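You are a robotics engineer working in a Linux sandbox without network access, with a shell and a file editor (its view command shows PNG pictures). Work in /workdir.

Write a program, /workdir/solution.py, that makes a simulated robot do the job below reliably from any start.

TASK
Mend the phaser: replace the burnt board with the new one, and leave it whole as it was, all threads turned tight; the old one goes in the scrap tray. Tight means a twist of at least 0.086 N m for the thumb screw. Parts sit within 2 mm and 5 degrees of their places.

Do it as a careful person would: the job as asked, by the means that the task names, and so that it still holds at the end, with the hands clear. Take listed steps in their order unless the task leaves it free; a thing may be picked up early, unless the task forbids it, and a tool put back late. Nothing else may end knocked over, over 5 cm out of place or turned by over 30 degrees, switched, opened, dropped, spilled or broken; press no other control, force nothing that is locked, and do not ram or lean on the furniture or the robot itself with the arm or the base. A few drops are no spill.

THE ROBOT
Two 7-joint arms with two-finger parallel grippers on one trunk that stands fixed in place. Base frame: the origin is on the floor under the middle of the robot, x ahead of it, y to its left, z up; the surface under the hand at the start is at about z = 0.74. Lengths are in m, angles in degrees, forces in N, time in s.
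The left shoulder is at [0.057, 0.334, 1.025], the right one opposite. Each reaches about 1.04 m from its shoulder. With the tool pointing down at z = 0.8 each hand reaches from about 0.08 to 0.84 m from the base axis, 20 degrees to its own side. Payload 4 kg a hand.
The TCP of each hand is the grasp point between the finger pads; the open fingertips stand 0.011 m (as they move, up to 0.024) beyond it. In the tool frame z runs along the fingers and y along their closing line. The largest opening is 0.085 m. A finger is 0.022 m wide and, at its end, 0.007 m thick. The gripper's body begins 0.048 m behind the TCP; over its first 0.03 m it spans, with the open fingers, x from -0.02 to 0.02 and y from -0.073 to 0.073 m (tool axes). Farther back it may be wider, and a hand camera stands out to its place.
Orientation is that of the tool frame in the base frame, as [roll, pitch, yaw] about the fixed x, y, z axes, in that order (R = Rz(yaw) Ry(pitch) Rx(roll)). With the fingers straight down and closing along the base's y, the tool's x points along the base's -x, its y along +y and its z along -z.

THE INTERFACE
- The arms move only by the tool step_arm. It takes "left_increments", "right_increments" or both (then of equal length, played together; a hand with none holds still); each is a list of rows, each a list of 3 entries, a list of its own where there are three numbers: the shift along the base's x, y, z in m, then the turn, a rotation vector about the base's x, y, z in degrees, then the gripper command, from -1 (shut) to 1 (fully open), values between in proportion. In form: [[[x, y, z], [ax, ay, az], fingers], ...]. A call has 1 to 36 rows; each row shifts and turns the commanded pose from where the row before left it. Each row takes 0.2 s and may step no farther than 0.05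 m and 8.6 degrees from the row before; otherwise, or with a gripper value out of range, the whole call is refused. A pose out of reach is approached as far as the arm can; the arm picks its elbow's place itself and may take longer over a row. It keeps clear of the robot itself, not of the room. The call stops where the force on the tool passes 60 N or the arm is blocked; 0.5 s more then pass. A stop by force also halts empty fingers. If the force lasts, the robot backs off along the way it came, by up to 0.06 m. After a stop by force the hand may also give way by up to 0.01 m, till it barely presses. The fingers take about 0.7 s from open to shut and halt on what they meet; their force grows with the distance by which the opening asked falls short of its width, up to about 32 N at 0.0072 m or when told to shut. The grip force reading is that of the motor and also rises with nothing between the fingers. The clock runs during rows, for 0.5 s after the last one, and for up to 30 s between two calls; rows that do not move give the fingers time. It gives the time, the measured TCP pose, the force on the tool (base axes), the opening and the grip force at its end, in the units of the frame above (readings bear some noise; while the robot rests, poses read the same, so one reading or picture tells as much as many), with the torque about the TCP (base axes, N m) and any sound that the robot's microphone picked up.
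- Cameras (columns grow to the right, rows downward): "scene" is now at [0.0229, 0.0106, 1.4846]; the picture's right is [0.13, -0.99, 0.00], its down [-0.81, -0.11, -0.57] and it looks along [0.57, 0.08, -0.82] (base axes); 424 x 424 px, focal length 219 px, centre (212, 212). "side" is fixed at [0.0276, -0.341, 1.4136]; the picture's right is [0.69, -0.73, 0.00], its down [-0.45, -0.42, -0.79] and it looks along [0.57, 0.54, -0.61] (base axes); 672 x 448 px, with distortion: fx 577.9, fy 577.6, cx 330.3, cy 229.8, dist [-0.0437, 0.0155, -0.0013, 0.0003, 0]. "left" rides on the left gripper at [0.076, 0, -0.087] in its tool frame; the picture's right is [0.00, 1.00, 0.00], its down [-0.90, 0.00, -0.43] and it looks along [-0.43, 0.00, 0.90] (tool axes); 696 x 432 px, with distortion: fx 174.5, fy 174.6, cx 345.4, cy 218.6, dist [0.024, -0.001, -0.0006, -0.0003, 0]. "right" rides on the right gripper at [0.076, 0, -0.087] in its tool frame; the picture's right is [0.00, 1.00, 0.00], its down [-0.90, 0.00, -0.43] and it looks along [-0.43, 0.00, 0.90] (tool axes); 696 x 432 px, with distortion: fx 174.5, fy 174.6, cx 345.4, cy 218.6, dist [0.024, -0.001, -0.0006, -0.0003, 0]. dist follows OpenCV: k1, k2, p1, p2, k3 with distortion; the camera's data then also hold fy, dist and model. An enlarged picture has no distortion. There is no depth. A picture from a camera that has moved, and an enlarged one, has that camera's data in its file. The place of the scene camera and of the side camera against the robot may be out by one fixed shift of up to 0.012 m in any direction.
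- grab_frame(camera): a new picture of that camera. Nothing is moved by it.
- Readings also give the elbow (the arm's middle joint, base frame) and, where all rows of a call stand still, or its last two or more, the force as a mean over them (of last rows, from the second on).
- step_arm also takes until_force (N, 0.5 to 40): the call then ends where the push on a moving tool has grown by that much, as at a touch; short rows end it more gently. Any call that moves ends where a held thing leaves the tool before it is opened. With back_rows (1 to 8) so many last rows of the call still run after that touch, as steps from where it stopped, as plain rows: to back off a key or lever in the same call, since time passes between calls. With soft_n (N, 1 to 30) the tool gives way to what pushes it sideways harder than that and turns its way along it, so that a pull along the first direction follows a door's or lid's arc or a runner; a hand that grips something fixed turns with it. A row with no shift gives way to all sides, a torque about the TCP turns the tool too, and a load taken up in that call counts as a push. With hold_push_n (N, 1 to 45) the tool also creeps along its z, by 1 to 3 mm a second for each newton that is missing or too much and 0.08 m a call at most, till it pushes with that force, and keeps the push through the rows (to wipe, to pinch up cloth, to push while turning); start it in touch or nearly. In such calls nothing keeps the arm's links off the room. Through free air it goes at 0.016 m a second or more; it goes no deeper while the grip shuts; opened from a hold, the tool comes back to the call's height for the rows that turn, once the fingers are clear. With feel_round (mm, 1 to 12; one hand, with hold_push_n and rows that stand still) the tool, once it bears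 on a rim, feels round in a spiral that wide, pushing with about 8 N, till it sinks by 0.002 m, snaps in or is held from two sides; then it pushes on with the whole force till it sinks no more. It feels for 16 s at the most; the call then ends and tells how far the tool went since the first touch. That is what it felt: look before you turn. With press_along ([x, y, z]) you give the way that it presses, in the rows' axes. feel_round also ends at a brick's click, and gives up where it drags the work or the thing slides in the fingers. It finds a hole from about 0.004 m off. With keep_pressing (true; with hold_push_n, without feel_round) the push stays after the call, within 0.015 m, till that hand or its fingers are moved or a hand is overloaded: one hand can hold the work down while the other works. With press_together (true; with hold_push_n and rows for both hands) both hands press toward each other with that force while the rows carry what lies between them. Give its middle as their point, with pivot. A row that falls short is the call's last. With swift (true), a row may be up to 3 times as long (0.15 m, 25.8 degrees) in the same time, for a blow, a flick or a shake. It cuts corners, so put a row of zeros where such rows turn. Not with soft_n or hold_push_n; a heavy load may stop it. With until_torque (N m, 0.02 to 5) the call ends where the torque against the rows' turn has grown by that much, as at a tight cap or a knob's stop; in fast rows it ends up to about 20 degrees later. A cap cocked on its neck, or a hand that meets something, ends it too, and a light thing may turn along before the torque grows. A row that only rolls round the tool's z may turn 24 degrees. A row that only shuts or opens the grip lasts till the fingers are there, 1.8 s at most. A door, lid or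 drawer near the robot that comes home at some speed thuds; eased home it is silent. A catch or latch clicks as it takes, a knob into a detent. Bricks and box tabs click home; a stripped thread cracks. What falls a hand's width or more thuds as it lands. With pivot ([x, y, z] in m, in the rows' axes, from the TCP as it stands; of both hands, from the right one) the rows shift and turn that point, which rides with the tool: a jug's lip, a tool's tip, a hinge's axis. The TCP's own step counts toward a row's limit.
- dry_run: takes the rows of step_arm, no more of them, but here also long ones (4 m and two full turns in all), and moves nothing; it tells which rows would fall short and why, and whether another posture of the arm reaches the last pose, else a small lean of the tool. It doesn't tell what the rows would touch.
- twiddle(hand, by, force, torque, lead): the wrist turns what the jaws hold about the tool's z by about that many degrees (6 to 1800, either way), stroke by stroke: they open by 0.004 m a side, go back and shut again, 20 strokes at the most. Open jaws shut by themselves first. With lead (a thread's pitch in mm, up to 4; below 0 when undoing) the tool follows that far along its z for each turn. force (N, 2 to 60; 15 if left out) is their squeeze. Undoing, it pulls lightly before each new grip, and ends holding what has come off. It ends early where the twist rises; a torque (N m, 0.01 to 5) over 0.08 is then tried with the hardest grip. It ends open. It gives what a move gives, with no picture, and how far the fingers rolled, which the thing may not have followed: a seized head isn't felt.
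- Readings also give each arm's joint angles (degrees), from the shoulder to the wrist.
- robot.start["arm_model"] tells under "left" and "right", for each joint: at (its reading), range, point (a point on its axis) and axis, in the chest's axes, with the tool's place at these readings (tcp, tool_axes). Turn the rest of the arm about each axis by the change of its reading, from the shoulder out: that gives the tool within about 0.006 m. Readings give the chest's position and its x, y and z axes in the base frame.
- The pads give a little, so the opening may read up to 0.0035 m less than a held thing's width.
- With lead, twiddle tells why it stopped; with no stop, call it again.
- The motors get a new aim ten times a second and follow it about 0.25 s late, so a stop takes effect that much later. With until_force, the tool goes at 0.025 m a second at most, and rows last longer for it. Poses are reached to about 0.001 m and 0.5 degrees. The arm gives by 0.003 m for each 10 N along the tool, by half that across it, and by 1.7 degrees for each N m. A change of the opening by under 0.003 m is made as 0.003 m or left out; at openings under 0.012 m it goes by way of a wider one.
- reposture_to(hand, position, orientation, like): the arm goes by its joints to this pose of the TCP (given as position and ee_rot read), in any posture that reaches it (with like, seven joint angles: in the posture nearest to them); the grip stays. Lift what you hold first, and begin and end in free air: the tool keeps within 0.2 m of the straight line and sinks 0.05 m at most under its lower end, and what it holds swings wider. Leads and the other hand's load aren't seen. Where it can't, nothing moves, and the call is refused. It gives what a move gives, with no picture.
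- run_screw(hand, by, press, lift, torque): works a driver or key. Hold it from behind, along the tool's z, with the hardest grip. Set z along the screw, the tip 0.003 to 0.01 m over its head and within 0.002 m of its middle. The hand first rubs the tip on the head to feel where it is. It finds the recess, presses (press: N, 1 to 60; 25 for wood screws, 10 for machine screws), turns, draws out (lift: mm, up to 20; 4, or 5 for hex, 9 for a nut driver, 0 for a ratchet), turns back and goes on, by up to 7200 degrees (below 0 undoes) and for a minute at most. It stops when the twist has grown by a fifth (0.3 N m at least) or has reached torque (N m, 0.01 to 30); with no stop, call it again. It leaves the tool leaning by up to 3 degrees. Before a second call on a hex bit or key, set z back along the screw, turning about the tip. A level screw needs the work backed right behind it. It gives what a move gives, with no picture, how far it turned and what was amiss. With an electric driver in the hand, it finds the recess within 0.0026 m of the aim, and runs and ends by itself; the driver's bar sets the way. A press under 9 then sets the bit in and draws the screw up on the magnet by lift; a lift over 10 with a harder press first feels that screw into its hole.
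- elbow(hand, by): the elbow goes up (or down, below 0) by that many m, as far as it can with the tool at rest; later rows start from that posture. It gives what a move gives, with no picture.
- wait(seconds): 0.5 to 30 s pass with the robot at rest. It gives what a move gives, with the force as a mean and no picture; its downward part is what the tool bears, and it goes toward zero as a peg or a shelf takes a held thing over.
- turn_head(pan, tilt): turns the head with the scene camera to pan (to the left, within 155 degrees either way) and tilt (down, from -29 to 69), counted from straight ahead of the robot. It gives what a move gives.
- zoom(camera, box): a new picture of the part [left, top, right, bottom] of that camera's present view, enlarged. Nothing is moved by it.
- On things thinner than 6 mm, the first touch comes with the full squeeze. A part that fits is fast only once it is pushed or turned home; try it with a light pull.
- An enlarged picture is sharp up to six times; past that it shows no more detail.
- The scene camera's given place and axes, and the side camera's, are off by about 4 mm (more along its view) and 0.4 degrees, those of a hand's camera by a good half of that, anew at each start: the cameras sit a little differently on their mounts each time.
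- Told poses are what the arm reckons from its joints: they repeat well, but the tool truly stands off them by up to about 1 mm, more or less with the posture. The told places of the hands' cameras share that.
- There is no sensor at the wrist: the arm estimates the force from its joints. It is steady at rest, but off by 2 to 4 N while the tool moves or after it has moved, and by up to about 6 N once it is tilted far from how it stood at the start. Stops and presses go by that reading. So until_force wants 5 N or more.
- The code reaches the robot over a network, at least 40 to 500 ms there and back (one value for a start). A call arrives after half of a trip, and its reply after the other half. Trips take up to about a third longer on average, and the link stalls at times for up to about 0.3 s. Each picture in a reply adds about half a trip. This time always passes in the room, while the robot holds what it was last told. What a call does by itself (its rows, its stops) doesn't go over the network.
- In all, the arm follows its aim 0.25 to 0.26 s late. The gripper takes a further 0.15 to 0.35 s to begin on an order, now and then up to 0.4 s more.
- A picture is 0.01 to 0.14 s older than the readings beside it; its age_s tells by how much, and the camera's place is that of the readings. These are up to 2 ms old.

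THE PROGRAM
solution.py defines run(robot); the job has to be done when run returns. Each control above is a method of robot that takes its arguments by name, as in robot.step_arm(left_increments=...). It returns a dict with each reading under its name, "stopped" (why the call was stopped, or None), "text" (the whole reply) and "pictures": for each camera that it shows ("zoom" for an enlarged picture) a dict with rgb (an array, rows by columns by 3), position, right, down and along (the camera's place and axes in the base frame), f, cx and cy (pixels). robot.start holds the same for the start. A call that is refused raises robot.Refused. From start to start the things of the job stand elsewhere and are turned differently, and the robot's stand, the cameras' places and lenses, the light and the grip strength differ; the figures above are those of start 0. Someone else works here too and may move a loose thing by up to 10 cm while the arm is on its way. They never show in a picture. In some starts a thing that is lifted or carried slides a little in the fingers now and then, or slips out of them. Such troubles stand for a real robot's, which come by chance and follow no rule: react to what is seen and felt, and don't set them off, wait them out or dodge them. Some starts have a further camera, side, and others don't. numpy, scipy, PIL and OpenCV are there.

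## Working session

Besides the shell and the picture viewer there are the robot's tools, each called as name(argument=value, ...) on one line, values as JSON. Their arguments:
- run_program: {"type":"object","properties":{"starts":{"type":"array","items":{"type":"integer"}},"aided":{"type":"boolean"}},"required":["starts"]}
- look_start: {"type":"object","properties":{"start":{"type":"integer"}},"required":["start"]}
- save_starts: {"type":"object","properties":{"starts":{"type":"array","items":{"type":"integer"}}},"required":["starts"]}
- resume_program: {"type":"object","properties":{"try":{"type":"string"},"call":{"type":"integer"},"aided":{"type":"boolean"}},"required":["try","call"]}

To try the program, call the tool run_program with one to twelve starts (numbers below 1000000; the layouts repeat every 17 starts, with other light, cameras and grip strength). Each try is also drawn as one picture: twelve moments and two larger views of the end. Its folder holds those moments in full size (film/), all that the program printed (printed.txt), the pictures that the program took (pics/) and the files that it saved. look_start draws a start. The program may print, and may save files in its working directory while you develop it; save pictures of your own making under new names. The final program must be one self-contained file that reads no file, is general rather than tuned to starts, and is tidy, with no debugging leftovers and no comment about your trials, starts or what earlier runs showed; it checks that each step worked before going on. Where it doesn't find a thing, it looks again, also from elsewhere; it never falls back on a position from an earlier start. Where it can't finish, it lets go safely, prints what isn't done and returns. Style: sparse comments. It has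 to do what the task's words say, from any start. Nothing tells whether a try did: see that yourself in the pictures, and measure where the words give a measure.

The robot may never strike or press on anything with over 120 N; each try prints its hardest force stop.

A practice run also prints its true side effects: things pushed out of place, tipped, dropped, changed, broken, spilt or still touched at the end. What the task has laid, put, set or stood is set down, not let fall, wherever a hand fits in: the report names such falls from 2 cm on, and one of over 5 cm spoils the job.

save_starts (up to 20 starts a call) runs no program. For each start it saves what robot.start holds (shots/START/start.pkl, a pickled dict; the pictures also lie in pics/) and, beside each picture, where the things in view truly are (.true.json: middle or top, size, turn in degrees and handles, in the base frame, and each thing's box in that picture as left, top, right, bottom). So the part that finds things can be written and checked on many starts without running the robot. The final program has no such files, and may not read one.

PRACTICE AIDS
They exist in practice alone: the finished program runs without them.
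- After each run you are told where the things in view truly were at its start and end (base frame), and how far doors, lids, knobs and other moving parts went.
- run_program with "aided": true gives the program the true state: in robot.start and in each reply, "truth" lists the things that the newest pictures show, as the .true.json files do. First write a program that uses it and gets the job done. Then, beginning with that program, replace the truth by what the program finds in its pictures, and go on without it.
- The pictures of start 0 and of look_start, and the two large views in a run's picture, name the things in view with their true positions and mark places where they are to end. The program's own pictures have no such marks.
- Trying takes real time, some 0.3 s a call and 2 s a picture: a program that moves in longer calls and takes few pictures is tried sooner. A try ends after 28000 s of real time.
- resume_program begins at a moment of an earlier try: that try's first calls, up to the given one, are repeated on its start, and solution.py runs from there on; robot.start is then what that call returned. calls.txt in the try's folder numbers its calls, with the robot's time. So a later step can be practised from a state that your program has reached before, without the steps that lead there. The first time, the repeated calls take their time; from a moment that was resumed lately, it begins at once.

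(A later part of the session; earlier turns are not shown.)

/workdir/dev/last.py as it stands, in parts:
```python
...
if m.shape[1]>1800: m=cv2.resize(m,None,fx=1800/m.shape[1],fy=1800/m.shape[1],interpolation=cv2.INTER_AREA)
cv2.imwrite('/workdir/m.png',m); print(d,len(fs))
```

run_program(starts=[1,2,3,4,5,6,7,8,9,10,11,13], aided=true)

```text
start 1: the program ran to its end; ended at 31 s after 25 calls; force stops 0; side effects: none; picture: runs/019_start1/film.png
truly, at the start (base frame, m): back plate middle [0.65, -0.06, 0.813], turned -90.0 degrees; new board middle [0.7, 0.105, 0.752], turned -19.0 degrees; thumb screw middle [0.65, -0.007, 0.813], turned -90.0 degrees; thumb screw middle [0.65, -0.112, 0.813], turned -90.0 degrees; scrap top [0.712, -0.243, 0.744], turned -90.0 degrees; screw block middle [0.605, -0.23, 0.749], turned -90.0 degrees; pole piece middle [0.632, -0.346, 0.759], turned -90.0 degrees; pole piece middle [0.632, -0.378, 0.759], turned -90.0 degrees; pole piece middle [0.632, -0.41, 0.759], turned -90.0 degrees; pole piece middle [0.668, -0.346, 0.759], turned -90.0 degrees; pole piece middle [0.668, -0.378, 0.759], turned -90.0 degrees; phaser pedal middle [0.65, -0.06, 0.783], turned -90.0 degrees; pole piece middle [0.632, -0.442, 0.759], turned -90.0 degrees; pole block middle [0.65, -0.394, 0.748], turned -90.0 degrees; pole piece middle [0.668, -0.41, 0.759], turned -90.0 degrees; bone top nut middle [0.615, 0.351, 0.753], turned 0.0 degrees
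truly, at the end (base frame, m): back plate middle [0.65, -0.06, 0.813], turned -90.0 degrees; new board middle [0.7, 0.105, 0.752], turned -19.0 degrees; thumb screw middle [0.65, -0.007, 0.813], turned -90.0 degrees; thumb screw middle [0.65, -0.112, 0.813], turned -90.0 degrees; scrap top [0.712, -0.243, 0.744], turned -90.0 degrees; scrap tray middle [0.712, -0.243, 0.751], turned -90.0 degrees; pole piece middle [0.668, -0.346, 0.759], turned -90.0 degrees; screw block middle [0.605, -0.23, 0.749], turned -90.0 degrees; pole piece middle [0.632, -0.346, 0.759], turned -90.0 degrees; pole piece middle [0.668, -0.378, 0.759], turned -90.0 degrees; pole piece middle [0.632, -0.378, 0.759], turned -90.0 degrees; maple spacer middle [0.736, -0.398, 0.754], turned -90.0 degrees; ceramic bar middle [0.77, -0.398, 0.754], turned -90.0 degrees; pole block middle [0.65, -0.394, 0.748], turned -90.0 degrees; pole piece middle [0.668, -0.41, 0.759], turned -90.0 degrees; slotted block middle [0.77, -0.398, 0.746], turned -90.0 degrees
[ 0.65 -0.06  0.91] [ 0. -0.] [ 1.1 -1.4  0.7] [8, 63, -57, 45, 49, 89, 135]
[ 0.65  -0.112  0.875] [ 0. -0.] [ 0.1  0.5 -0.5] [0, 63, -58, 55, 49, 82, 135]
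[ 0.605 -0.23   0.875] [ 0. -0.] [0.3 0.4 0.8] [-18, 57, -62, 76, 50, 75, 136]
[ 0.605 -0.23   0.83 ] [ 0. -0.] [ 0.1  0.9 -1. ] [-17, 60, -59, 79, 52, 70, 134]
[ 0.712 -0.243  0.87 ] [ 0. -0.] [ 0.   0.1 -0.1] [-8, 66, -57, 45, 50, 86, 152]

start 2: the program ran to its end; ended at 28 s after 25 calls; force stops 0; side effects: none; picture: runs/019_start2/film.png
truly, at the start (base frame, m): back plate middle [0.55, -0.06, 0.813], turned -90.0 degrees; new board middle [0.309, 0.004, 0.752], turned -45.0 degrees; thumb screw middle [0.55, -0.007, 0.813], turned -90.0 degrees; thumb screw middle [0.55, -0.112, 0.813], turned -90.0 degrees; scrap top [0.612, -0.243, 0.744], turned -90.0 degrees; screw block middle [0.505, -0.23, 0.749], turned -90.0 degrees; pole piece middle [0.532, -0.346, 0.759], turned -90.0 degrees; pole piece middle [0.568, -0.346, 0.759], turned -90.0 degrees; pole piece middle [0.532, -0.378, 0.759], turned -90.0 degrees; pole piece middle [0.568, -0.378, 0.759], turned -90.0 degrees; pole piece middle [0.532, -0.41, 0.759], turned -90.0 degrees; pole block middle [0.55, -0.394, 0.748], turned -90.0 degrees; scrap tray middle [0.612, -0.243, 0.751], turned -90.0 degrees; pole piece middle [0.568, -0.41, 0.759], turned -90.0 degrees; pole piece middle [0.532, -0.442, 0.759], turned -90.0 degrees; phaser pedal middle [0.55, -0.06, 0.783], turned -90.0 degrees
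truly, at the end (base frame, m): back plate middle [0.55, -0.06, 0.813], turned -90.0 degrees; new board middle [0.309, 0.004, 0.752], turned -45.0 degrees; thumb screw middle [0.55, -0.007, 0.813], turned -90.0 degrees; thumb screw middle [0.55, -0.112, 0.813], turned -90.0 degrees; scrap top [0.612, -0.243, 0.744], turned -90.0 degrees; scrap tray middle [0.612, -0.243, 0.751], turned -90.0 degrees; pole piece middle [0.568, -0.346, 0.759], turned -90.0 degrees; screw block middle [0.505, -0.23, 0.749], turned -90.0 degrees; pole piece middle [0.532, -0.346, 0.759], turned -90.0 degrees; pole piece middle [0.568, -0.378, 0.759], turned -90.0 degrees; pole piece middle [0.532, -0.378, 0.759], turned -90.0 degrees; maple spacer middle [0.636, -0.398, 0.754], turned -90.0 degrees; ceramic bar middle [0.67, -0.398, 0.754], turned -90.0 degrees; pole block middle [0.55, -0.394, 0.748], turned -90.0 degrees; pole piece middle [0.568, -0.41, 0.759], turned -90.0 degrees; slotted block middle [0.67, -0.398, 0.746], turned -90.0 degrees
[ 0.55 -0.06  0.91] [ 0. -0.] [-0.3 -0.3 -0.3] [3, 52, -55, 72, 42, 76, 123]
[ 0.55  -0.112  0.875] [ 0. -0.] [-0.1  0.1 -0.2] [-4, 52, -56, 81, 44, 70, 124]
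[ 0.505 -0.23   0.875] [ 0. -0.] [ 0.1 -0.2 -0.1] [-22, 45, -59, 98, 43, 62, 130]
[ 0.505 -0.23   0.83 ] [ 0. -0.] [-0.1 -0.1 -0.1] [-21, 49, -56, 101, 48, 57, 126]
[ 0.612 -0.243  0.87 ] [ 0. -0.] [-0.3  0.1 -0.8] [-17, 55, -56, 76, 45, 72, 140]

start 3: the program ran to its end; ended at 29 s after 25 calls; force stops 0; side effects: none; picture: runs/019_start3/film.png
truly, at the start (base frame, m): back plate middle [0.6, -0.01, 0.813], turned -90.0 degrees; new board middle [0.663, 0.225, 0.752], turned -143.0 degrees; thumb screw middle [0.6, 0.043, 0.813], turned -90.0 degrees; thumb screw middle [0.6, -0.062, 0.813], turned -90.0 degrees; scrap top [0.662, -0.193, 0.744], turned -90.0 degrees; screw block middle [0.555, -0.18, 0.749], turned -90.0 degrees; phaser pedal middle [0.6, -0.01, 0.783], turned -90.0 degrees; pole piece middle [0.582, -0.296, 0.759], turned -90.0 degrees; pole piece middle [0.582, -0.328, 0.759], turned -90.0 degrees; pole piece middle [0.618, -0.296, 0.759], turned -90.0 degrees; pole piece middle [0.582, -0.36, 0.759], turned -90.0 degrees; pole piece middle [0.618, -0.328, 0.759], turned -90.0 degrees; scrap tray middle [0.662, -0.193, 0.751], turned -90.0 degrees; pole block middle [0.6, -0.344, 0.748], turned -90.0 degrees; pole piece middle [0.618, -0.36, 0.759], turned -90.0 degrees; pole piece middle [0.582, -0.392, 0.759], turned -90.0 degrees
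truly, at the end (base frame, m): back plate middle [0.6, -0.01, 0.813], turned -90.0 degrees; new board middle [0.663, 0.225, 0.752], turned -143.0 degrees; thumb screw middle [0.6, 0.043, 0.813], turned -90.0 degrees; thumb screw middle [0.6, -0.062, 0.813], turned -90.0 degrees; scrap top [0.662, -0.193, 0.744], turned -90.0 degrees; scrap tray middle [0.662, -0.193, 0.751], turned -90.0 degrees; pole piece middle [0.618, -0.296, 0.759], turned -90.0 degrees; screw block middle [0.555, -0.18, 0.749], turned -90.0 degrees; pole piece middle [0.582, -0.296, 0.759], turned -90.0 degrees; pole piece middle [0.618, -0.328, 0.759], turned -90.0 degrees; pole piece middle [0.582, -0.328, 0.759], turned -90.0 degrees; maple spacer middle [0.686, -0.348, 0.754], turned -90.0 degrees; ceramic bar middle [0.72, -0.348, 0.754], turned -90.0 degrees; pole block middle [0.6, -0.344, 0.748], turned -90.0 degrees; pole piece middle [0.618, -0.36, 0.759], turned -90.0 degrees; slotted block middle [0.72, -0.348, 0.746], turned -90.0 degrees
[ 0.6  -0.01  0.91] [ 0. -0.] [-0.1  0.3 -0.4] [14, 58, -48, 52, 39, 83, 130]
[ 0.6   -0.062  0.875] [ 0. -0.] [ 0.1 -0.2 -0.4] [2, 64, -67, 64, 56, 83, 122]
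[ 0.555 -0.18   0.875] [ 0. -0.] [-0.2 -0.4  0. ] [-17, 58, -71, 85, 55, 76, 122]
[ 0.555 -0.18   0.83 ] [ 0. -0.] [ 0.   0.3 -0.3] [-17, 62, -68, 88, 59, 72, 119]
[ 0.662 -0.193  0.87 ] [ 0. -0.] [-0.6  0.2 -0.2] [-10, 66, -68, 59, 58, 85, 137]

start 4: the program ran to its end; ended at 31 s after 25 calls; force stops 0; side effects: none; picture: runs/019_start4/film.png
truly, at the start (base frame, m): back plate middle [0.7, -0.06, 0.813], turned -90.0 degrees; new board middle [0.589, 0.098, 0.752], turned 140.0 degrees; thumb screw middle [0.7, -0.007, 0.813], turned -90.0 degrees; thumb screw middle [0.7, -0.112, 0.813], turned -90.0 degrees; scrap top [0.762, -0.243, 0.744], turned -90.0 degrees; screw block middle [0.655, -0.23, 0.749], turned -90.0 degrees; pole piece middle [0.682, -0.346, 0.759], turned -90.0 degrees; pole piece middle [0.682, -0.378, 0.759], turned -90.0 degrees; pole piece middle [0.682, -0.41, 0.759], turned -90.0 degrees; pole piece middle [0.718, -0.346, 0.759], turned -90.0 degrees; pole piece middle [0.718, -0.378, 0.759], turned -90.0 degrees; pole piece middle [0.682, -0.442, 0.759], turned -90.0 degrees; pole block middle [0.7, -0.394, 0.748], turned -90.0 degrees; pole piece middle [0.718, -0.41, 0.759], turned -90.0 degrees; phaser pedal middle [0.7, -0.06, 0.783], turned -90.0 degrees; pole piece middle [0.718, -0.442, 0.759], turned -90.0 degrees
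truly, at the end (base frame, m): back plate middle [0.7, -0.06, 0.813], turned -90.0 degrees; new board middle [0.589, 0.098, 0.752], turned 140.0 degrees; thumb screw middle [0.7, -0.007, 0.813], turned -90.0 degrees; thumb screw middle [0.7, -0.112, 0.813], turned -90.0 degrees; scrap top [0.762, -0.243, 0.744], turned -90.0 degrees; scrap tray middle [0.762, -0.243, 0.751], turned -90.0 degrees; pole piece middle [0.718, -0.346, 0.759], turned -90.0 degrees; screw block middle [0.655, -0.23, 0.749], turned -90.0 degrees; pole piece middle [0.682, -0.346, 0.759], turned -90.0 degrees; pole piece middle [0.718, -0.378, 0.759], turned -90.0 degrees; pole piece middle [0.682, -0.378, 0.759], turned -90.0 degrees; maple spacer middle [0.786, -0.398, 0.754], turned -90.0 degrees; ceramic bar middle [0.82, -0.398, 0.754], turned -90.0 degrees; pole block middle [0.7, -0.394, 0.748], turned -90.0 degrees; pole piece middle [0.718, -0.41, 0.759], turned -90.0 degrees; slotted block middle [0.82, -0.398, 0.746], turned -90.0 degrees
[ 0.7  -0.06  0.91] [ 0. -0.] [-0.2 -0.2 -0.8] [16, 69, -51, 21, 47, 97, 148]
[ 0.7   -0.112  0.875] [ 0. -0.] [-0.3  0.2 -0.2] [7, 66, -48, 38, 43, 87, 146]
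[ 0.655 -0.23   0.875] [ 0. -0.] [-0.3 -0.1  0.7] [-12, 58, -51, 64, 43, 76, 146]
[ 0.655 -0.23   0.83 ] [ 0. -0.] [-0.4  0.6 -0.6] [-11, 61, -50, 66, 45, 72, 144]
[ 0.762 -0.243  0.87 ] [ 0. -0.] [-0.4  0.1 -0.2] [1, 73, -47, 19, 44, 94, 165]

start 5: the program ran to its end; ended at 33 s after 25 calls; force stops 0; side effects: none; picture: runs/019_start5/film.png
truly, at the start (base frame, m): back plate middle [0.55, -0.01, 0.813], turned -90.0 degrees; new board middle [0.44, 0.178, 0.752], turned -11.0 degrees; thumb screw middle [0.55, 0.043, 0.813], turned -90.0 degrees; thumb screw middle [0.55, -0.062, 0.813], turned -90.0 degrees; scrap top [0.612, -0.193, 0.744], turned -90.0 degrees; screw block middle [0.505, -0.18, 0.749], turned -90.0 degrees; phaser pedal middle [0.55, -0.01, 0.783], turned -90.0 degrees; pole piece middle [0.532, -0.296, 0.759], turned -90.0 degrees; pole piece middle [0.568, -0.296, 0.759], turned -90.0 degrees; pole piece middle [0.532, -0.328, 0.759], turned -90.0 degrees; scrap tray middle [0.612, -0.193, 0.751], turned -90.0 degrees; pole piece middle [0.568, -0.328, 0.759], turned -90.0 degrees; pole piece middle [0.532, -0.36, 0.759], turned -90.0 degrees; pole block middle [0.55, -0.344, 0.748], turned -90.0 degrees; pole piece middle [0.568, -0.36, 0.759], turned -90.0 degrees; pole piece middle [0.532, -0.392, 0.759], turned -90.0 degrees
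truly, at the end (base frame, m): back plate middle [0.55, -0.01, 0.813], turned -90.0 degrees; new board middle [0.44, 0.178, 0.752], turned -11.0 degrees; thumb screw middle [0.55, 0.043, 0.813], turned -90.0 degrees; thumb screw middle [0.55, -0.062, 0.813], turned -90.0 degrees; scrap top [0.612, -0.193, 0.744], turned -90.0 degrees; scrap tray middle [0.612, -0.193, 0.751], turned -90.0 degrees; pole piece middle [0.568, -0.296, 0.759], turned -90.0 degrees; screw block middle [0.505, -0.18, 0.749], turned -90.0 degrees; pole piece middle [0.532, -0.296, 0.759], turned -90.0 degrees; pole piece middle [0.568, -0.328, 0.759], turned -90.0 degrees; pole piece middle [0.532, -0.328, 0.759], turned -90.0 degrees; maple spacer middle [0.636, -0.348, 0.754], turned -90.0 degrees; ceramic bar middle [0.67, -0.348, 0.754], turned -90.0 degrees; pole block middle [0.55, -0.344, 0.748], turned -90.0 degrees; pole piece middle [0.568, -0.36, 0.759], turned -90.0 degrees; slotted block middle [0.67, -0.348, 0.746], turned -90.0 degrees
[ 0.55 -0.01  0.91] [ 0. -0.] [ 0.7 -0.9  0.7] [12, 52, -49, 66, 38, 77, 124]
[ 0.55  -0.062  0.875] [ 0. -0.] [0.6 0.4 0.1] [0, 58, -62, 75, 51, 76, 118]
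[ 0.505 -0.18   0.875] [ 0. -0.] [-0.3 -0.3  0.1] [-18, 51, -67, 95, 50, 69, 119]
[ 0.505 -0.18   0.83 ] [ 0. -0.] [-0.6  0.5 -0.5] [-17, 54, -63, 98, 54, 64, 116]
[ 0.612 -0.193  0.87 ] [ 0. -0.] [-0.3  0.4 -0.1] [-14, 60, -64, 73, 52, 78, 132]

start 6: the program ran to its end; ended at 30 s after 25 calls; force stops 0; side effects: none; picture: runs/019_start6/film.png
truly, at the start (base frame, m): back plate middle [0.65, 0.04, 0.813], turned -90.0 degrees; new board middle [0.488, 0.09, 0.752], turned 104.0 degrees; thumb screw middle [0.65, 0.093, 0.813], turned -90.0 degrees; thumb screw middle [0.65, -0.013, 0.813], turned -90.0 degrees; scrap top [0.712, -0.143, 0.744], turned -90.0 degrees; pole piece middle [0.632, -0.246, 0.759], turned -90.0 degrees; screw block middle [0.605, -0.13, 0.749], turned -90.0 degrees; pole piece middle [0.632, -0.278, 0.759], turned -90.0 degrees; pole piece middle [0.632, -0.31, 0.759], turned -90.0 degrees; pole piece middle [0.668, -0.246, 0.759], turned -90.0 degrees; pole piece middle [0.668, -0.278, 0.759], turned -90.0 degrees; pole piece middle [0.632, -0.342, 0.759], turned -90.0 degrees; pole block middle [0.65, -0.294, 0.748], turned -90.0 degrees; pole piece middle [0.668, -0.31, 0.759], turned -90.0 degrees; pole piece middle [0.668, -0.342, 0.759], turned -90.0 degrees; scrap tray middle [0.712, -0.143, 0.751], turned -90.0 degrees
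truly, at the end (base frame, m): back plate middle [0.65, 0.04, 0.813], turned -90.0 degrees; new board middle [0.488, 0.09, 0.752], turned 104.0 degrees; thumb screw middle [0.65, 0.093, 0.813], turned -90.0 degrees; thumb screw middle [0.65, -0.013, 0.813], turned -90.0 degrees; scrap top [0.712, -0.143, 0.744], turned -90.0 degrees; scrap tray middle [0.712, -0.143, 0.751], turned -90.0 degrees; pole piece middle [0.668, -0.246, 0.759], turned -90.0 degrees; screw block middle [0.605, -0.13, 0.749], turned -90.0 degrees; pole piece middle [0.632, -0.246, 0.759], turned -90.0 degrees; pole piece middle [0.668, -0.278, 0.759], turned -90.0 degrees; pole piece middle [0.632, -0.278, 0.759], turned -90.0 degrees; maple spacer middle [0.736, -0.298, 0.754], turned -90.0 degrees; ceramic bar middle [0.77, -0.298, 0.754], turned -90.0 degrees; pole block middle [0.65, -0.294, 0.748], turned -90.0 degrees; pole piece middle [0.668, -0.31, 0.759], turned -90.0 degrees; slotted block middle [0.77, -0.298, 0.746], turned -90.0 degrees
[0.65 0.04 0.91] [ 0. -0.] [ 0.  -0.3  0.2] [26, 69, -44, 19, 41, 97, 140]
[ 0.65  -0.012  0.875] [ 0. -0.] [-0.8  0.3  0.4] [20, 62, -28, 40, 25, 82, 142]
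[ 0.605 -0.13   0.875] [ 0. -0.] [-1.1 -0.1 -0.3] [6, 49, -30, 70, 24, 67, 144]
[ 0.605 -0.13   0.83 ] [ 0. -0.] [ 0.2 -0.2 -0.1] [6, 52, -29, 72, 26, 62, 143]
[ 0.712 -0.143  0.87 ] [ 0. -0.] [-0.5 -0.5  0. ] [8, 64, -29, 37, 26, 83, 155]

start 7: the program ran to its end; ended at 32 s after 25 calls; force stops 0; side effects: none; picture: runs/019_start7/film.png
truly, at the start (base frame, m): back plate middle [0.55, -0.01, 0.813], turned -90.0 degrees; new board middle [0.391, 0.035, 0.752], turned 162.0 degrees; thumb screw middle [0.55, 0.043, 0.813], turned -90.0 degrees; thumb screw middle [0.55, -0.062, 0.813], turned -90.0 degrees; scrap top [0.612, -0.193, 0.744], turned -90.0 degrees; pole piece middle [0.532, -0.296, 0.759], turned -90.0 degrees; pole piece middle [0.532, -0.328, 0.759], turned -90.0 degrees; pole piece middle [0.568, -0.296, 0.759], turned -90.0 degrees; screw block middle [0.505, -0.18, 0.749], turned -90.0 degrees; pole piece middle [0.568, -0.328, 0.759], turned -90.0 degrees; pole piece middle [0.532, -0.36, 0.759], turned -90.0 degrees; pole piece middle [0.568, -0.36, 0.759], turned -90.0 degrees; pole block middle [0.55, -0.344, 0.748], turned -90.0 degrees; pole piece middle [0.532, -0.392, 0.759], turned -90.0 degrees; pole piece middle [0.568, -0.392, 0.759], turned -90.0 degrees; scrap tray middle [0.612, -0.193, 0.751], turned -90.0 degrees
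truly, at the end (base frame, m): back plate middle [0.55, -0.01, 0.813], turned -90.0 degrees; new board middle [0.391, 0.035, 0.752], turned 162.0 degrees; thumb screw middle [0.55, 0.043, 0.813], turned -90.0 degrees; thumb screw middle [0.55, -0.062, 0.813], turned -90.0 degrees; scrap top [0.612, -0.193, 0.744], turned -90.0 degrees; scrap tray middle [0.612, -0.193, 0.751], turned -90.0 degrees; pole piece middle [0.568, -0.296, 0.759], turned -90.0 degrees; screw block middle [0.505, -0.18, 0.749], turned -90.0 degrees; pole piece middle [0.532, -0.296, 0.759], turned -90.0 degrees; pole piece middle [0.568, -0.328, 0.759], turned -90.0 degrees; pole piece middle [0.532, -0.328, 0.759], turned -90.0 degrees; maple spacer middle [0.636, -0.348, 0.754], turned -90.0 degrees; ceramic bar middle [0.67, -0.348, 0.754], turned -90.0 degrees; pole block middle [0.55, -0.344, 0.748], turned -90.0 degrees; pole piece middle [0.568, -0.36, 0.759], turned -90.0 degrees; slotted block middle [0.67, -0.348, 0.746], turned -90.0 degrees
[ 0.55 -0.01  0.91] [ 0. -0.] [ 0.3 -0.2 -0.6] [10, 55, -55, 65, 42, 79, 121]
[ 0.55  -0.062  0.875] [ 0. -0.] [-0.6  0.5 -0.1] [3, 54, -55, 76, 44, 72, 121]
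[ 0.505 -0.18   0.875] [ 0. -0.] [ 0.1 -0.1  1. ] [-16, 47, -60, 95, 44, 64, 124]
[ 0.505 -0.18   0.83 ] [ 0. -0.] [-0.3  0.8  0.2] [-14, 50, -56, 98, 48, 59, 120]
[ 0.612 -0.193  0.87 ] [ 0. -0.] [-0.3  0.5 -0.3] [-11, 56, -56, 73, 45, 74, 136]

start 8: the program ran to its end; ended at 26 s after 25 calls; force stops 0; side effects: none; picture: runs/019_start8/film.png
truly, at the start (base frame, m): back plate middle [0.55, -0.11, 0.813], turned -90.0 degrees; new board middle [0.425, -0.056, 0.752], turned 94.0 degrees; thumb screw middle [0.55, -0.057, 0.813], turned -90.0 degrees; thumb screw middle [0.55, -0.162, 0.813], turned -90.0 degrees; scrap top [0.612, -0.293, 0.744], turned -90.0 degrees; screw block middle [0.505, -0.28, 0.749], turned -90.0 degrees; pole piece middle [0.532, -0.396, 0.759], turned -90.0 degrees; pole piece middle [0.568, -0.396, 0.759], turned -90.0 degrees; pole piece middle [0.532, -0.428, 0.759], turned -90.0 degrees; phaser pedal middle [0.55, -0.11, 0.783], turned -90.0 degrees; pole piece middle [0.568, -0.428, 0.759], turned -90.0 degrees; scrap tray middle [0.612, -0.293, 0.751], turned -90.0 degrees; pole piece middle [0.532, -0.46, 0.759], turned -90.0 degrees; pole block middle [0.55, -0.444, 0.748], turned -90.0 degrees; pole piece middle [0.568, -0.46, 0.759], turned -90.0 degrees; pole piece middle [0.532, -0.492, 0.759], turned -90.0 degrees
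truly, at the end (base frame, m): back plate middle [0.55, -0.11, 0.813], turned -90.0 degrees; new board middle [0.425, -0.056, 0.752], turned 94.0 degrees; thumb screw middle [0.55, -0.057, 0.813], turned -90.0 degrees; thumb screw middle [0.55, -0.162, 0.813], turned -90.0 degrees; scrap top [0.612, -0.293, 0.744], turned -90.0 degrees; scrap tray middle [0.612, -0.293, 0.751], turned -90.0 degrees; pole piece middle [0.568, -0.396, 0.759], turned -90.0 degrees; screw block middle [0.505, -0.28, 0.749], turned -90.0 degrees; pole piece middle [0.532, -0.396, 0.759], turned -90.0 degrees; pole piece middle [0.568, -0.428, 0.759], turned -90.0 degrees; pole piece middle [0.532, -0.428, 0.759], turned -90.0 degrees; maple spacer middle [0.636, -0.448, 0.754], turned -90.0 degrees; ceramic bar middle [0.67, -0.448, 0.754], turned -90.0 degrees; pole block middle [0.55, -0.444, 0.748], turned -90.0 degrees; pole piece middle [0.568, -0.46, 0.759], turned -90.0 degrees; slotted block middle [0.67, -0.448, 0.746], turned -90.0 degrees
[ 0.55 -0.11  0.91] [ 0. -0.] [-0.6  0.3 -1.2] [-6, 54, -65, 77, 48, 78, 122]
[ 0.55  -0.162  0.875] [ 0. -0.] [-0.1  0.2  0.2] [-13, 55, -65, 84, 50, 73, 123]
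[ 0.505 -0.28   0.875] [ 0. -0.] [-0.1 -0.3  0.3] [-33, 51, -70, 99, 51, 68, 129]
[ 0.505 -0.28   0.83 ] [ 0. -0.] [-0.5  0.6 -0.1] [-31, 54, -65, 102, 55, 63, 126]
[ 0.612 -0.293  0.87 ] [ 0. -0.] [-0.   0.6 -0.1] [-25, 59, -65, 76, 53, 77, 141]

start 9: the program ran to its end; ended at 28 s after 25 calls; force stops 0; side effects: none; picture: runs/019_start9/film.png
truly, at the start (base frame, m): back plate middle [0.7, -0.11, 0.813], turned -90.0 degrees; new board middle [0.602, 0.044, 0.752], turned 147.0 degrees; thumb screw middle [0.7, -0.057, 0.813], turned -90.0 degrees; thumb screw middle [0.7, -0.162, 0.813], turned -90.0 degrees; scrap top [0.762, -0.293, 0.744], turned -90.0 degrees; screw block middle [0.655, -0.28, 0.749], turned -90.0 degrees; pole piece middle [0.682, -0.396, 0.759], turned -90.0 degrees; pole piece middle [0.682, -0.428, 0.759], turned -90.0 degrees; pole piece middle [0.682, -0.46, 0.759], turned -90.0 degrees; pole piece middle [0.718, -0.396, 0.759], turned -90.0 degrees; pole piece middle [0.718, -0.428, 0.759], turned -90.0 degrees; pole piece middle [0.682, -0.492, 0.759], turned -90.0 degrees; pole block middle [0.7, -0.444, 0.748], turned -90.0 degrees; phaser pedal middle [0.7, -0.11, 0.783], turned -90.0 degrees; bone top nut middle [0.665, 0.301, 0.753], turned 0.0 degrees; pole piece middle [0.718, -0.46, 0.759], turned -90.0 degrees
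truly, at the end (base frame, m): back plate middle [0.7, -0.11, 0.813], turned -90.0 degrees; new board middle [0.602, 0.044, 0.752], turned 147.0 degrees; thumb screw middle [0.7, -0.057, 0.813], turned -90.0 degrees; thumb screw middle [0.7, -0.162, 0.813], turned -90.0 degrees; scrap top [0.762, -0.293, 0.744], turned -90.0 degrees; scrap tray middle [0.762, -0.293, 0.751], turned -90.0 degrees; pole piece middle [0.718, -0.396, 0.759], turned -90.0 degrees; screw block middle [0.655, -0.28, 0.749], turned -90.0 degrees; pole piece middle [0.682, -0.396, 0.759], turned -90.0 degrees; pole piece middle [0.718, -0.428, 0.759], turned -90.0 degrees; pole piece middle [0.682, -0.428, 0.759], turned -90.0 degrees; maple spacer middle [0.786, -0.448, 0.754], turned -90.0 degrees; ceramic bar middle [0.82, -0.448, 0.754], turned -90.0 degrees; pole block middle [0.7, -0.444, 0.748], turned -90.0 degrees; pole piece middle [0.718, -0.46, 0.759], turned -90.0 degrees; slotted block middle [0.82, -0.448, 0.746], turned -90.0 degrees
[ 0.7  -0.11  0.91] [ 0. -0.] [ 0.2  0.6 -0.6] [7, 68, -59, 32, 53, 94, 146]
[ 0.7   -0.162  0.875] [ 0. -0.] [0.3 0.8 1. ] [-1, 66, -55, 44, 49, 86, 146]
[ 0.655 -0.28   0.875] [ 0. -0.] [ 0.2  0.5 -0.5] [-18, 60, -58, 65, 48, 78, 147]
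[ 0.655 -0.28   0.83 ] [ 0. -0.] [ 0.1 -0.5  0.5] [-19, 62, -56, 68, 50, 73, 146]
[ 0.762 -0.293  0.87 ] [ 0. -0.] [ 0.1 -0.7 -0.5] [-5, 72, -53, 22, 49, 93, 167]

start 10: the program ran to its end; ended at 26 s after 25 calls; force stops 0; side effects: none; picture: runs/019_start10/film.png
truly, at the start (base frame, m): back plate middle [0.7, -0.06, 0.813], turned -90.0 degrees; new board middle [0.716, 0.142, 0.752], turned -166.0 degrees; thumb screw middle [0.7, -0.007, 0.813], turned -90.0 degrees; thumb screw middle [0.7, -0.112, 0.813], turned -90.0 degrees; scrap top [0.762, -0.243, 0.744], turned -90.0 degrees; bone top nut middle [0.665, 0.351, 0.753], turned 0.0 degrees; screw block middle [0.655, -0.23, 0.749], turned -90.0 degrees; bush nut middle [0.645, 0.399, 0.752], turned -39.0 degrees
truly, at the end (base frame, m): back plate middle [0.7, -0.06, 0.813], turned -90.0 degrees; new board middle [0.716, 0.142, 0.752], turned -166.0 degrees; thumb screw middle [0.7, -0.007, 0.813], turned -90.0 degrees; thumb screw middle [0.7, -0.112, 0.813], turned -90.0 degrees; scrap top [0.762, -0.243, 0.744], turned -90.0 degrees; scrap tray middle [0.762, -0.243, 0.751], turned -90.0 degrees; pole piece middle [0.718, -0.346, 0.759], turned -90.0 degrees; screw block middle [0.655, -0.23, 0.749], turned -90.0 degrees; pole piece middle [0.682, -0.346, 0.759], turned -90.0 degrees; pole piece middle [0.718, -0.378, 0.759], turned -90.0 degrees; pole piece middle [0.682, -0.378, 0.759], turned -90.0 degrees; maple spacer middle [0.786, -0.398, 0.754], turned -90.0 degrees; ceramic bar middle [0.82, -0.398, 0.754], turned -90.0 degrees; pole block middle [0.7, -0.394, 0.748], turned -90.0 degrees; pole piece middle [0.718, -0.41, 0.759], turned -90.0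 degrees; slotted block middle [0.82, -0.398, 0.746], turned -90.0 degrees
[ 0.7  -0.06  0.91] [ 0. -0.] [ 0.3  0.4 -0.1] [16, 69, -50, 21, 46, 97, 148]
[ 0.7   -0.112  0.875] [ 0. -0.] [-0.2 -0.   0.4] [9, 64, -37, 38, 33, 85, 149]
[ 0.655 -0.23   0.875] [ 0. -0.] [ 0.  -0.2  0.2] [-8, 54, -41, 64, 34, 73, 151]
[ 0.655 -0.23   0.83 ] [ 0. -0.] [-0.6  0.1 -0.8] [-8, 57, -39, 66, 35, 68, 149]
[ 0.762 -0.243  0.87 ] [ 0. -0.] [ 0.1  0.2 -0.6] [2, 72, -37, 18, 35, 93, 167]

start 11: the program ran to its end; ended at 29 s after 25 calls; force stops 0; side effects: none; picture: runs/019_start11/film.png
truly, at the start (base frame, m): back plate middle [0.55, -0.06, 0.813], turned -90.0 degrees; new board middle [0.363, 0.048, 0.752], turned -108.0 degrees; thumb screw middle [0.55, -0.007, 0.813], turned -90.0 degrees; thumb screw middle [0.55, -0.112, 0.813], turned -90.0 degrees; scrap top [0.612, -0.243, 0.744], turned -90.0 degrees; phaser pedal middle [0.55, -0.06, 0.783], turned -90.0 degrees; bone top nut middle [0.515, 0.351, 0.753], turned 0.0 degrees; bush washer middle [0.533, 0.399, 0.757], turned -90.0 degrees; bush nut middle [0.495, 0.399, 0.752], turned -39.0 degrees; screw block middle [0.505, -0.23, 0.749], turned -90.0 degrees; bush washer middle [0.533, 0.441, 0.757], turned -90.0 degrees; pole piece middle [0.532, -0.346, 0.759], turned -90.0 degrees; bush nut middle [0.495, 0.441, 0.752], turned -56.0 degrees; fittings board middle [0.515, 0.435, 0.748], turned -90.0 degrees; pole piece middle [0.532, -0.378, 0.759], turned -90.0 degrees; pole piece middle [0.568, -0.346, 0.759], turned -90.0 degrees
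truly, at the end (base frame, m): back plate middle [0.55, -0.06, 0.813], turned -90.0 degrees; new board middle [0.363, 0.048, 0.752], turned -108.0 degrees; thumb screw middle [0.55, -0.007, 0.813], turned -90.0 degrees; thumb screw middle [0.55, -0.112, 0.813], turned -90.0 degrees; scrap top [0.612, -0.243, 0.744], turned -90.0 degrees; scrap tray middle [0.612, -0.243, 0.751], turned -90.0 degrees; pole piece middle [0.568, -0.346, 0.759], turned -90.0 degrees; screw block middle [0.505, -0.23, 0.749], turned -90.0 degrees; pole piece middle [0.532, -0.346, 0.759], turned -90.0 degrees; pole piece middle [0.568, -0.378, 0.759], turned -90.0 degrees; pole piece middle [0.532, -0.378, 0.759], turned -90.0 degrees; maple spacer middle [0.636, -0.398, 0.754], turned -90.0 degrees; ceramic bar middle [0.67, -0.398, 0.754], turned -90.0 degrees; pole block middle [0.55, -0.394, 0.748], turned -90.0 degrees; pole piece middle [0.568, -0.41, 0.759], turned -90.0 degrees; slotted block middle [0.67, -0.398, 0.746], turned -90.0 degrees
[ 0.55 -0.06  0.91] [ 0. -0.] [-0.1 -1.4  1. ] [5, 50, -50, 72, 37, 74, 126]
[ 0.55  -0.112  0.875] [ 0. -0.] [-0.5  0.4  0.8] [-3, 50, -52, 81, 41, 68, 126]
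[ 0.505 -0.23   0.875] [ 0. -0.] [-0.7  0.5  0.5] [-21, 43, -55, 98, 40, 61, 132]
[ 0.505 -0.23   0.83 ] [ 0. -0.] [ 0.2 -0.6  0.3] [-19, 47, -51, 101, 44, 55, 129]
[ 0.612 -0.243  0.87 ] [ 0. -0.] [-0.1  0.5 -0.2] [-16, 53, -51, 75, 42, 71, 143]

start 13: the program ran to its end; ended at 38 s after 25 calls; force stops 0; side effects: none; picture: runs/019_start13/film.png
truly, at the start (base frame, m): back plate middle [0.65, 0.09, 0.813], turned -90.0 degrees; new board middle [0.506, 0.11, 0.752], turned -31.0 degrees; thumb screw middle [0.65, 0.143, 0.813], turned -90.0 degrees; thumb screw middle [0.65, 0.037, 0.813], turned -90.0 degrees; scrap top [0.712, -0.093, 0.744], turned -90.0 degrees; phaser pedal middle [0.65, 0.09, 0.783], turned -90.0 degrees; pole piece middle [0.632, -0.196, 0.759], turned -90.0 degrees; screw block middle [0.605, -0.08, 0.749], turned -90.0 degrees; pole piece middle [0.632, -0.228, 0.759], turned -90.0 degrees; pole piece middle [0.632, -0.26, 0.759], turned -90.0 degrees; pole piece middle [0.668, -0.196, 0.759], turned -90.0 degrees; bone top nut middle [0.615, 0.501, 0.753], turned 0.0 degrees; pole piece middle [0.632, -0.292, 0.759], turned -90.0 degrees; pole piece middle [0.668, -0.228, 0.759], turned -90.0 degrees; pole block middle [0.65, -0.244, 0.748], turned -90.0 degrees; pole piece middle [0.668, -0.26, 0.759], turned -90.0 degrees
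truly, at the end (base frame, m): back plate middle [0.65, 0.09, 0.813], turned -90.0 degrees; new board middle [0.506, 0.11, 0.752], turned -31.0 degrees; thumb screw middle [0.65, 0.143, 0.813], turned -90.0 degrees; thumb screw middle [0.65, 0.037, 0.813], turned -90.0 degrees; scrap top [0.712, -0.093, 0.744], turned -90.0 degrees; scrap tray middle [0.712, -0.093, 0.751], turned -90.0 degrees; pole piece middle [0.668, -0.196, 0.759], turned -90.0 degrees; screw block middle [0.605, -0.08, 0.749], turned -90.0 degrees; pole piece middle [0.632, -0.196, 0.759], turned -90.0 degrees; pole piece middle [0.668, -0.228, 0.759], turned -90.0 degrees; pole piece middle [0.632, -0.228, 0.759], turned -90.0 degrees; maple spacer middle [0.736, -0.248, 0.754], turned -90.0 degrees; ceramic bar middle [0.77, -0.248, 0.754], turned -90.0 degrees; pole block middle [0.65, -0.244, 0.748], turned -90.0 degrees; pole piece middle [0.668, -0.26, 0.759], turned -90.0 degrees; slotted block middle [0.77, -0.248, 0.746], turned -90.0 degrees
[0.65 0.09 0.91] [ 3.1 -4.3] [-0.7  0.3  0.5] [29, 69, -44, 21, 41, 91, 136]
[0.65  0.038 0.875] [ 0. -0.] [0.  0.  0.3] [26, 68, -31, 27, 29, 89, 140]
[ 0.605 -0.08   0.875] [ 0. -0.] [-0.1 -0.1 -0.1] [10, 52, -34, 65, 28, 70, 138]
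[ 0.605 -0.08   0.83 ] [ 0. -0.] [ 0.   0.1 -0.1] [10, 55, -32, 68, 29, 65, 137]
[ 0.712 -0.093  0.87 ] [ 0. -0.] [ 0.2  0.3 -0.2] [14, 68, -31, 28, 29, 88, 152]
```

```bash
cd /workdir; cat > dev/tile.py <<'E'
import cv2,numpy as np
def tile(ims,cols=4,W=1800,name='/workdir/m.png',labels=None):
    h=max(i.shape[0] for i in ims); w=max(i.shape[1] for i in ims); out=[]
    for k,im in enumerate(ims):
        if im.ndim==2: im=np.dstack([im]*3)
        o=np.zeros((h,w,3),np.uint8); o[:im.shape[0],:im.shape[1]]=np.clip(im,0,255)
        if labels: cv2.putText(o,str(labels[k]),(5,20),0,0.6,(255,255,0),2)
        out.append(o)
    while len(out)%cols: out.append(np.zeros_like(out[0]))
    m=np.vstack([np.hstack(out[i:i+cols]) for i in range(0,len(out),cols)])
    if m.shape[1]>W: m=cv2.resize(m,None,fx=W/m.shape[1],fy=W/m.shape[1],interpolation=cv2.INTER_AREA)
    cv2.imwrite(name,m[:,:,::-1])
E
python - <<'E'
import sys; sys.path.insert(0,'dev')
from tile import *; import pickle
S=[1,2,3,4,5,6,7,8,9,10,11,13]
D={s:pickle.load(open(f'runs/019_start{s}/data.pkl','rb')) for s in S}
tile([D[s]['ped0']['rgb'] for s in S]+[D[s]['ped180']['rgb'] for s in S[:4]],4,name='m1.png')
tile([D[s]['scr0']['rgb'] for s in S]+[D[s]['blk']['rgb'] for s in S[:4]]+[D[s]['tray']['rgb'] for s in S[4:8]],4,name='m2.png')
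E
```

```text
(no output)
```

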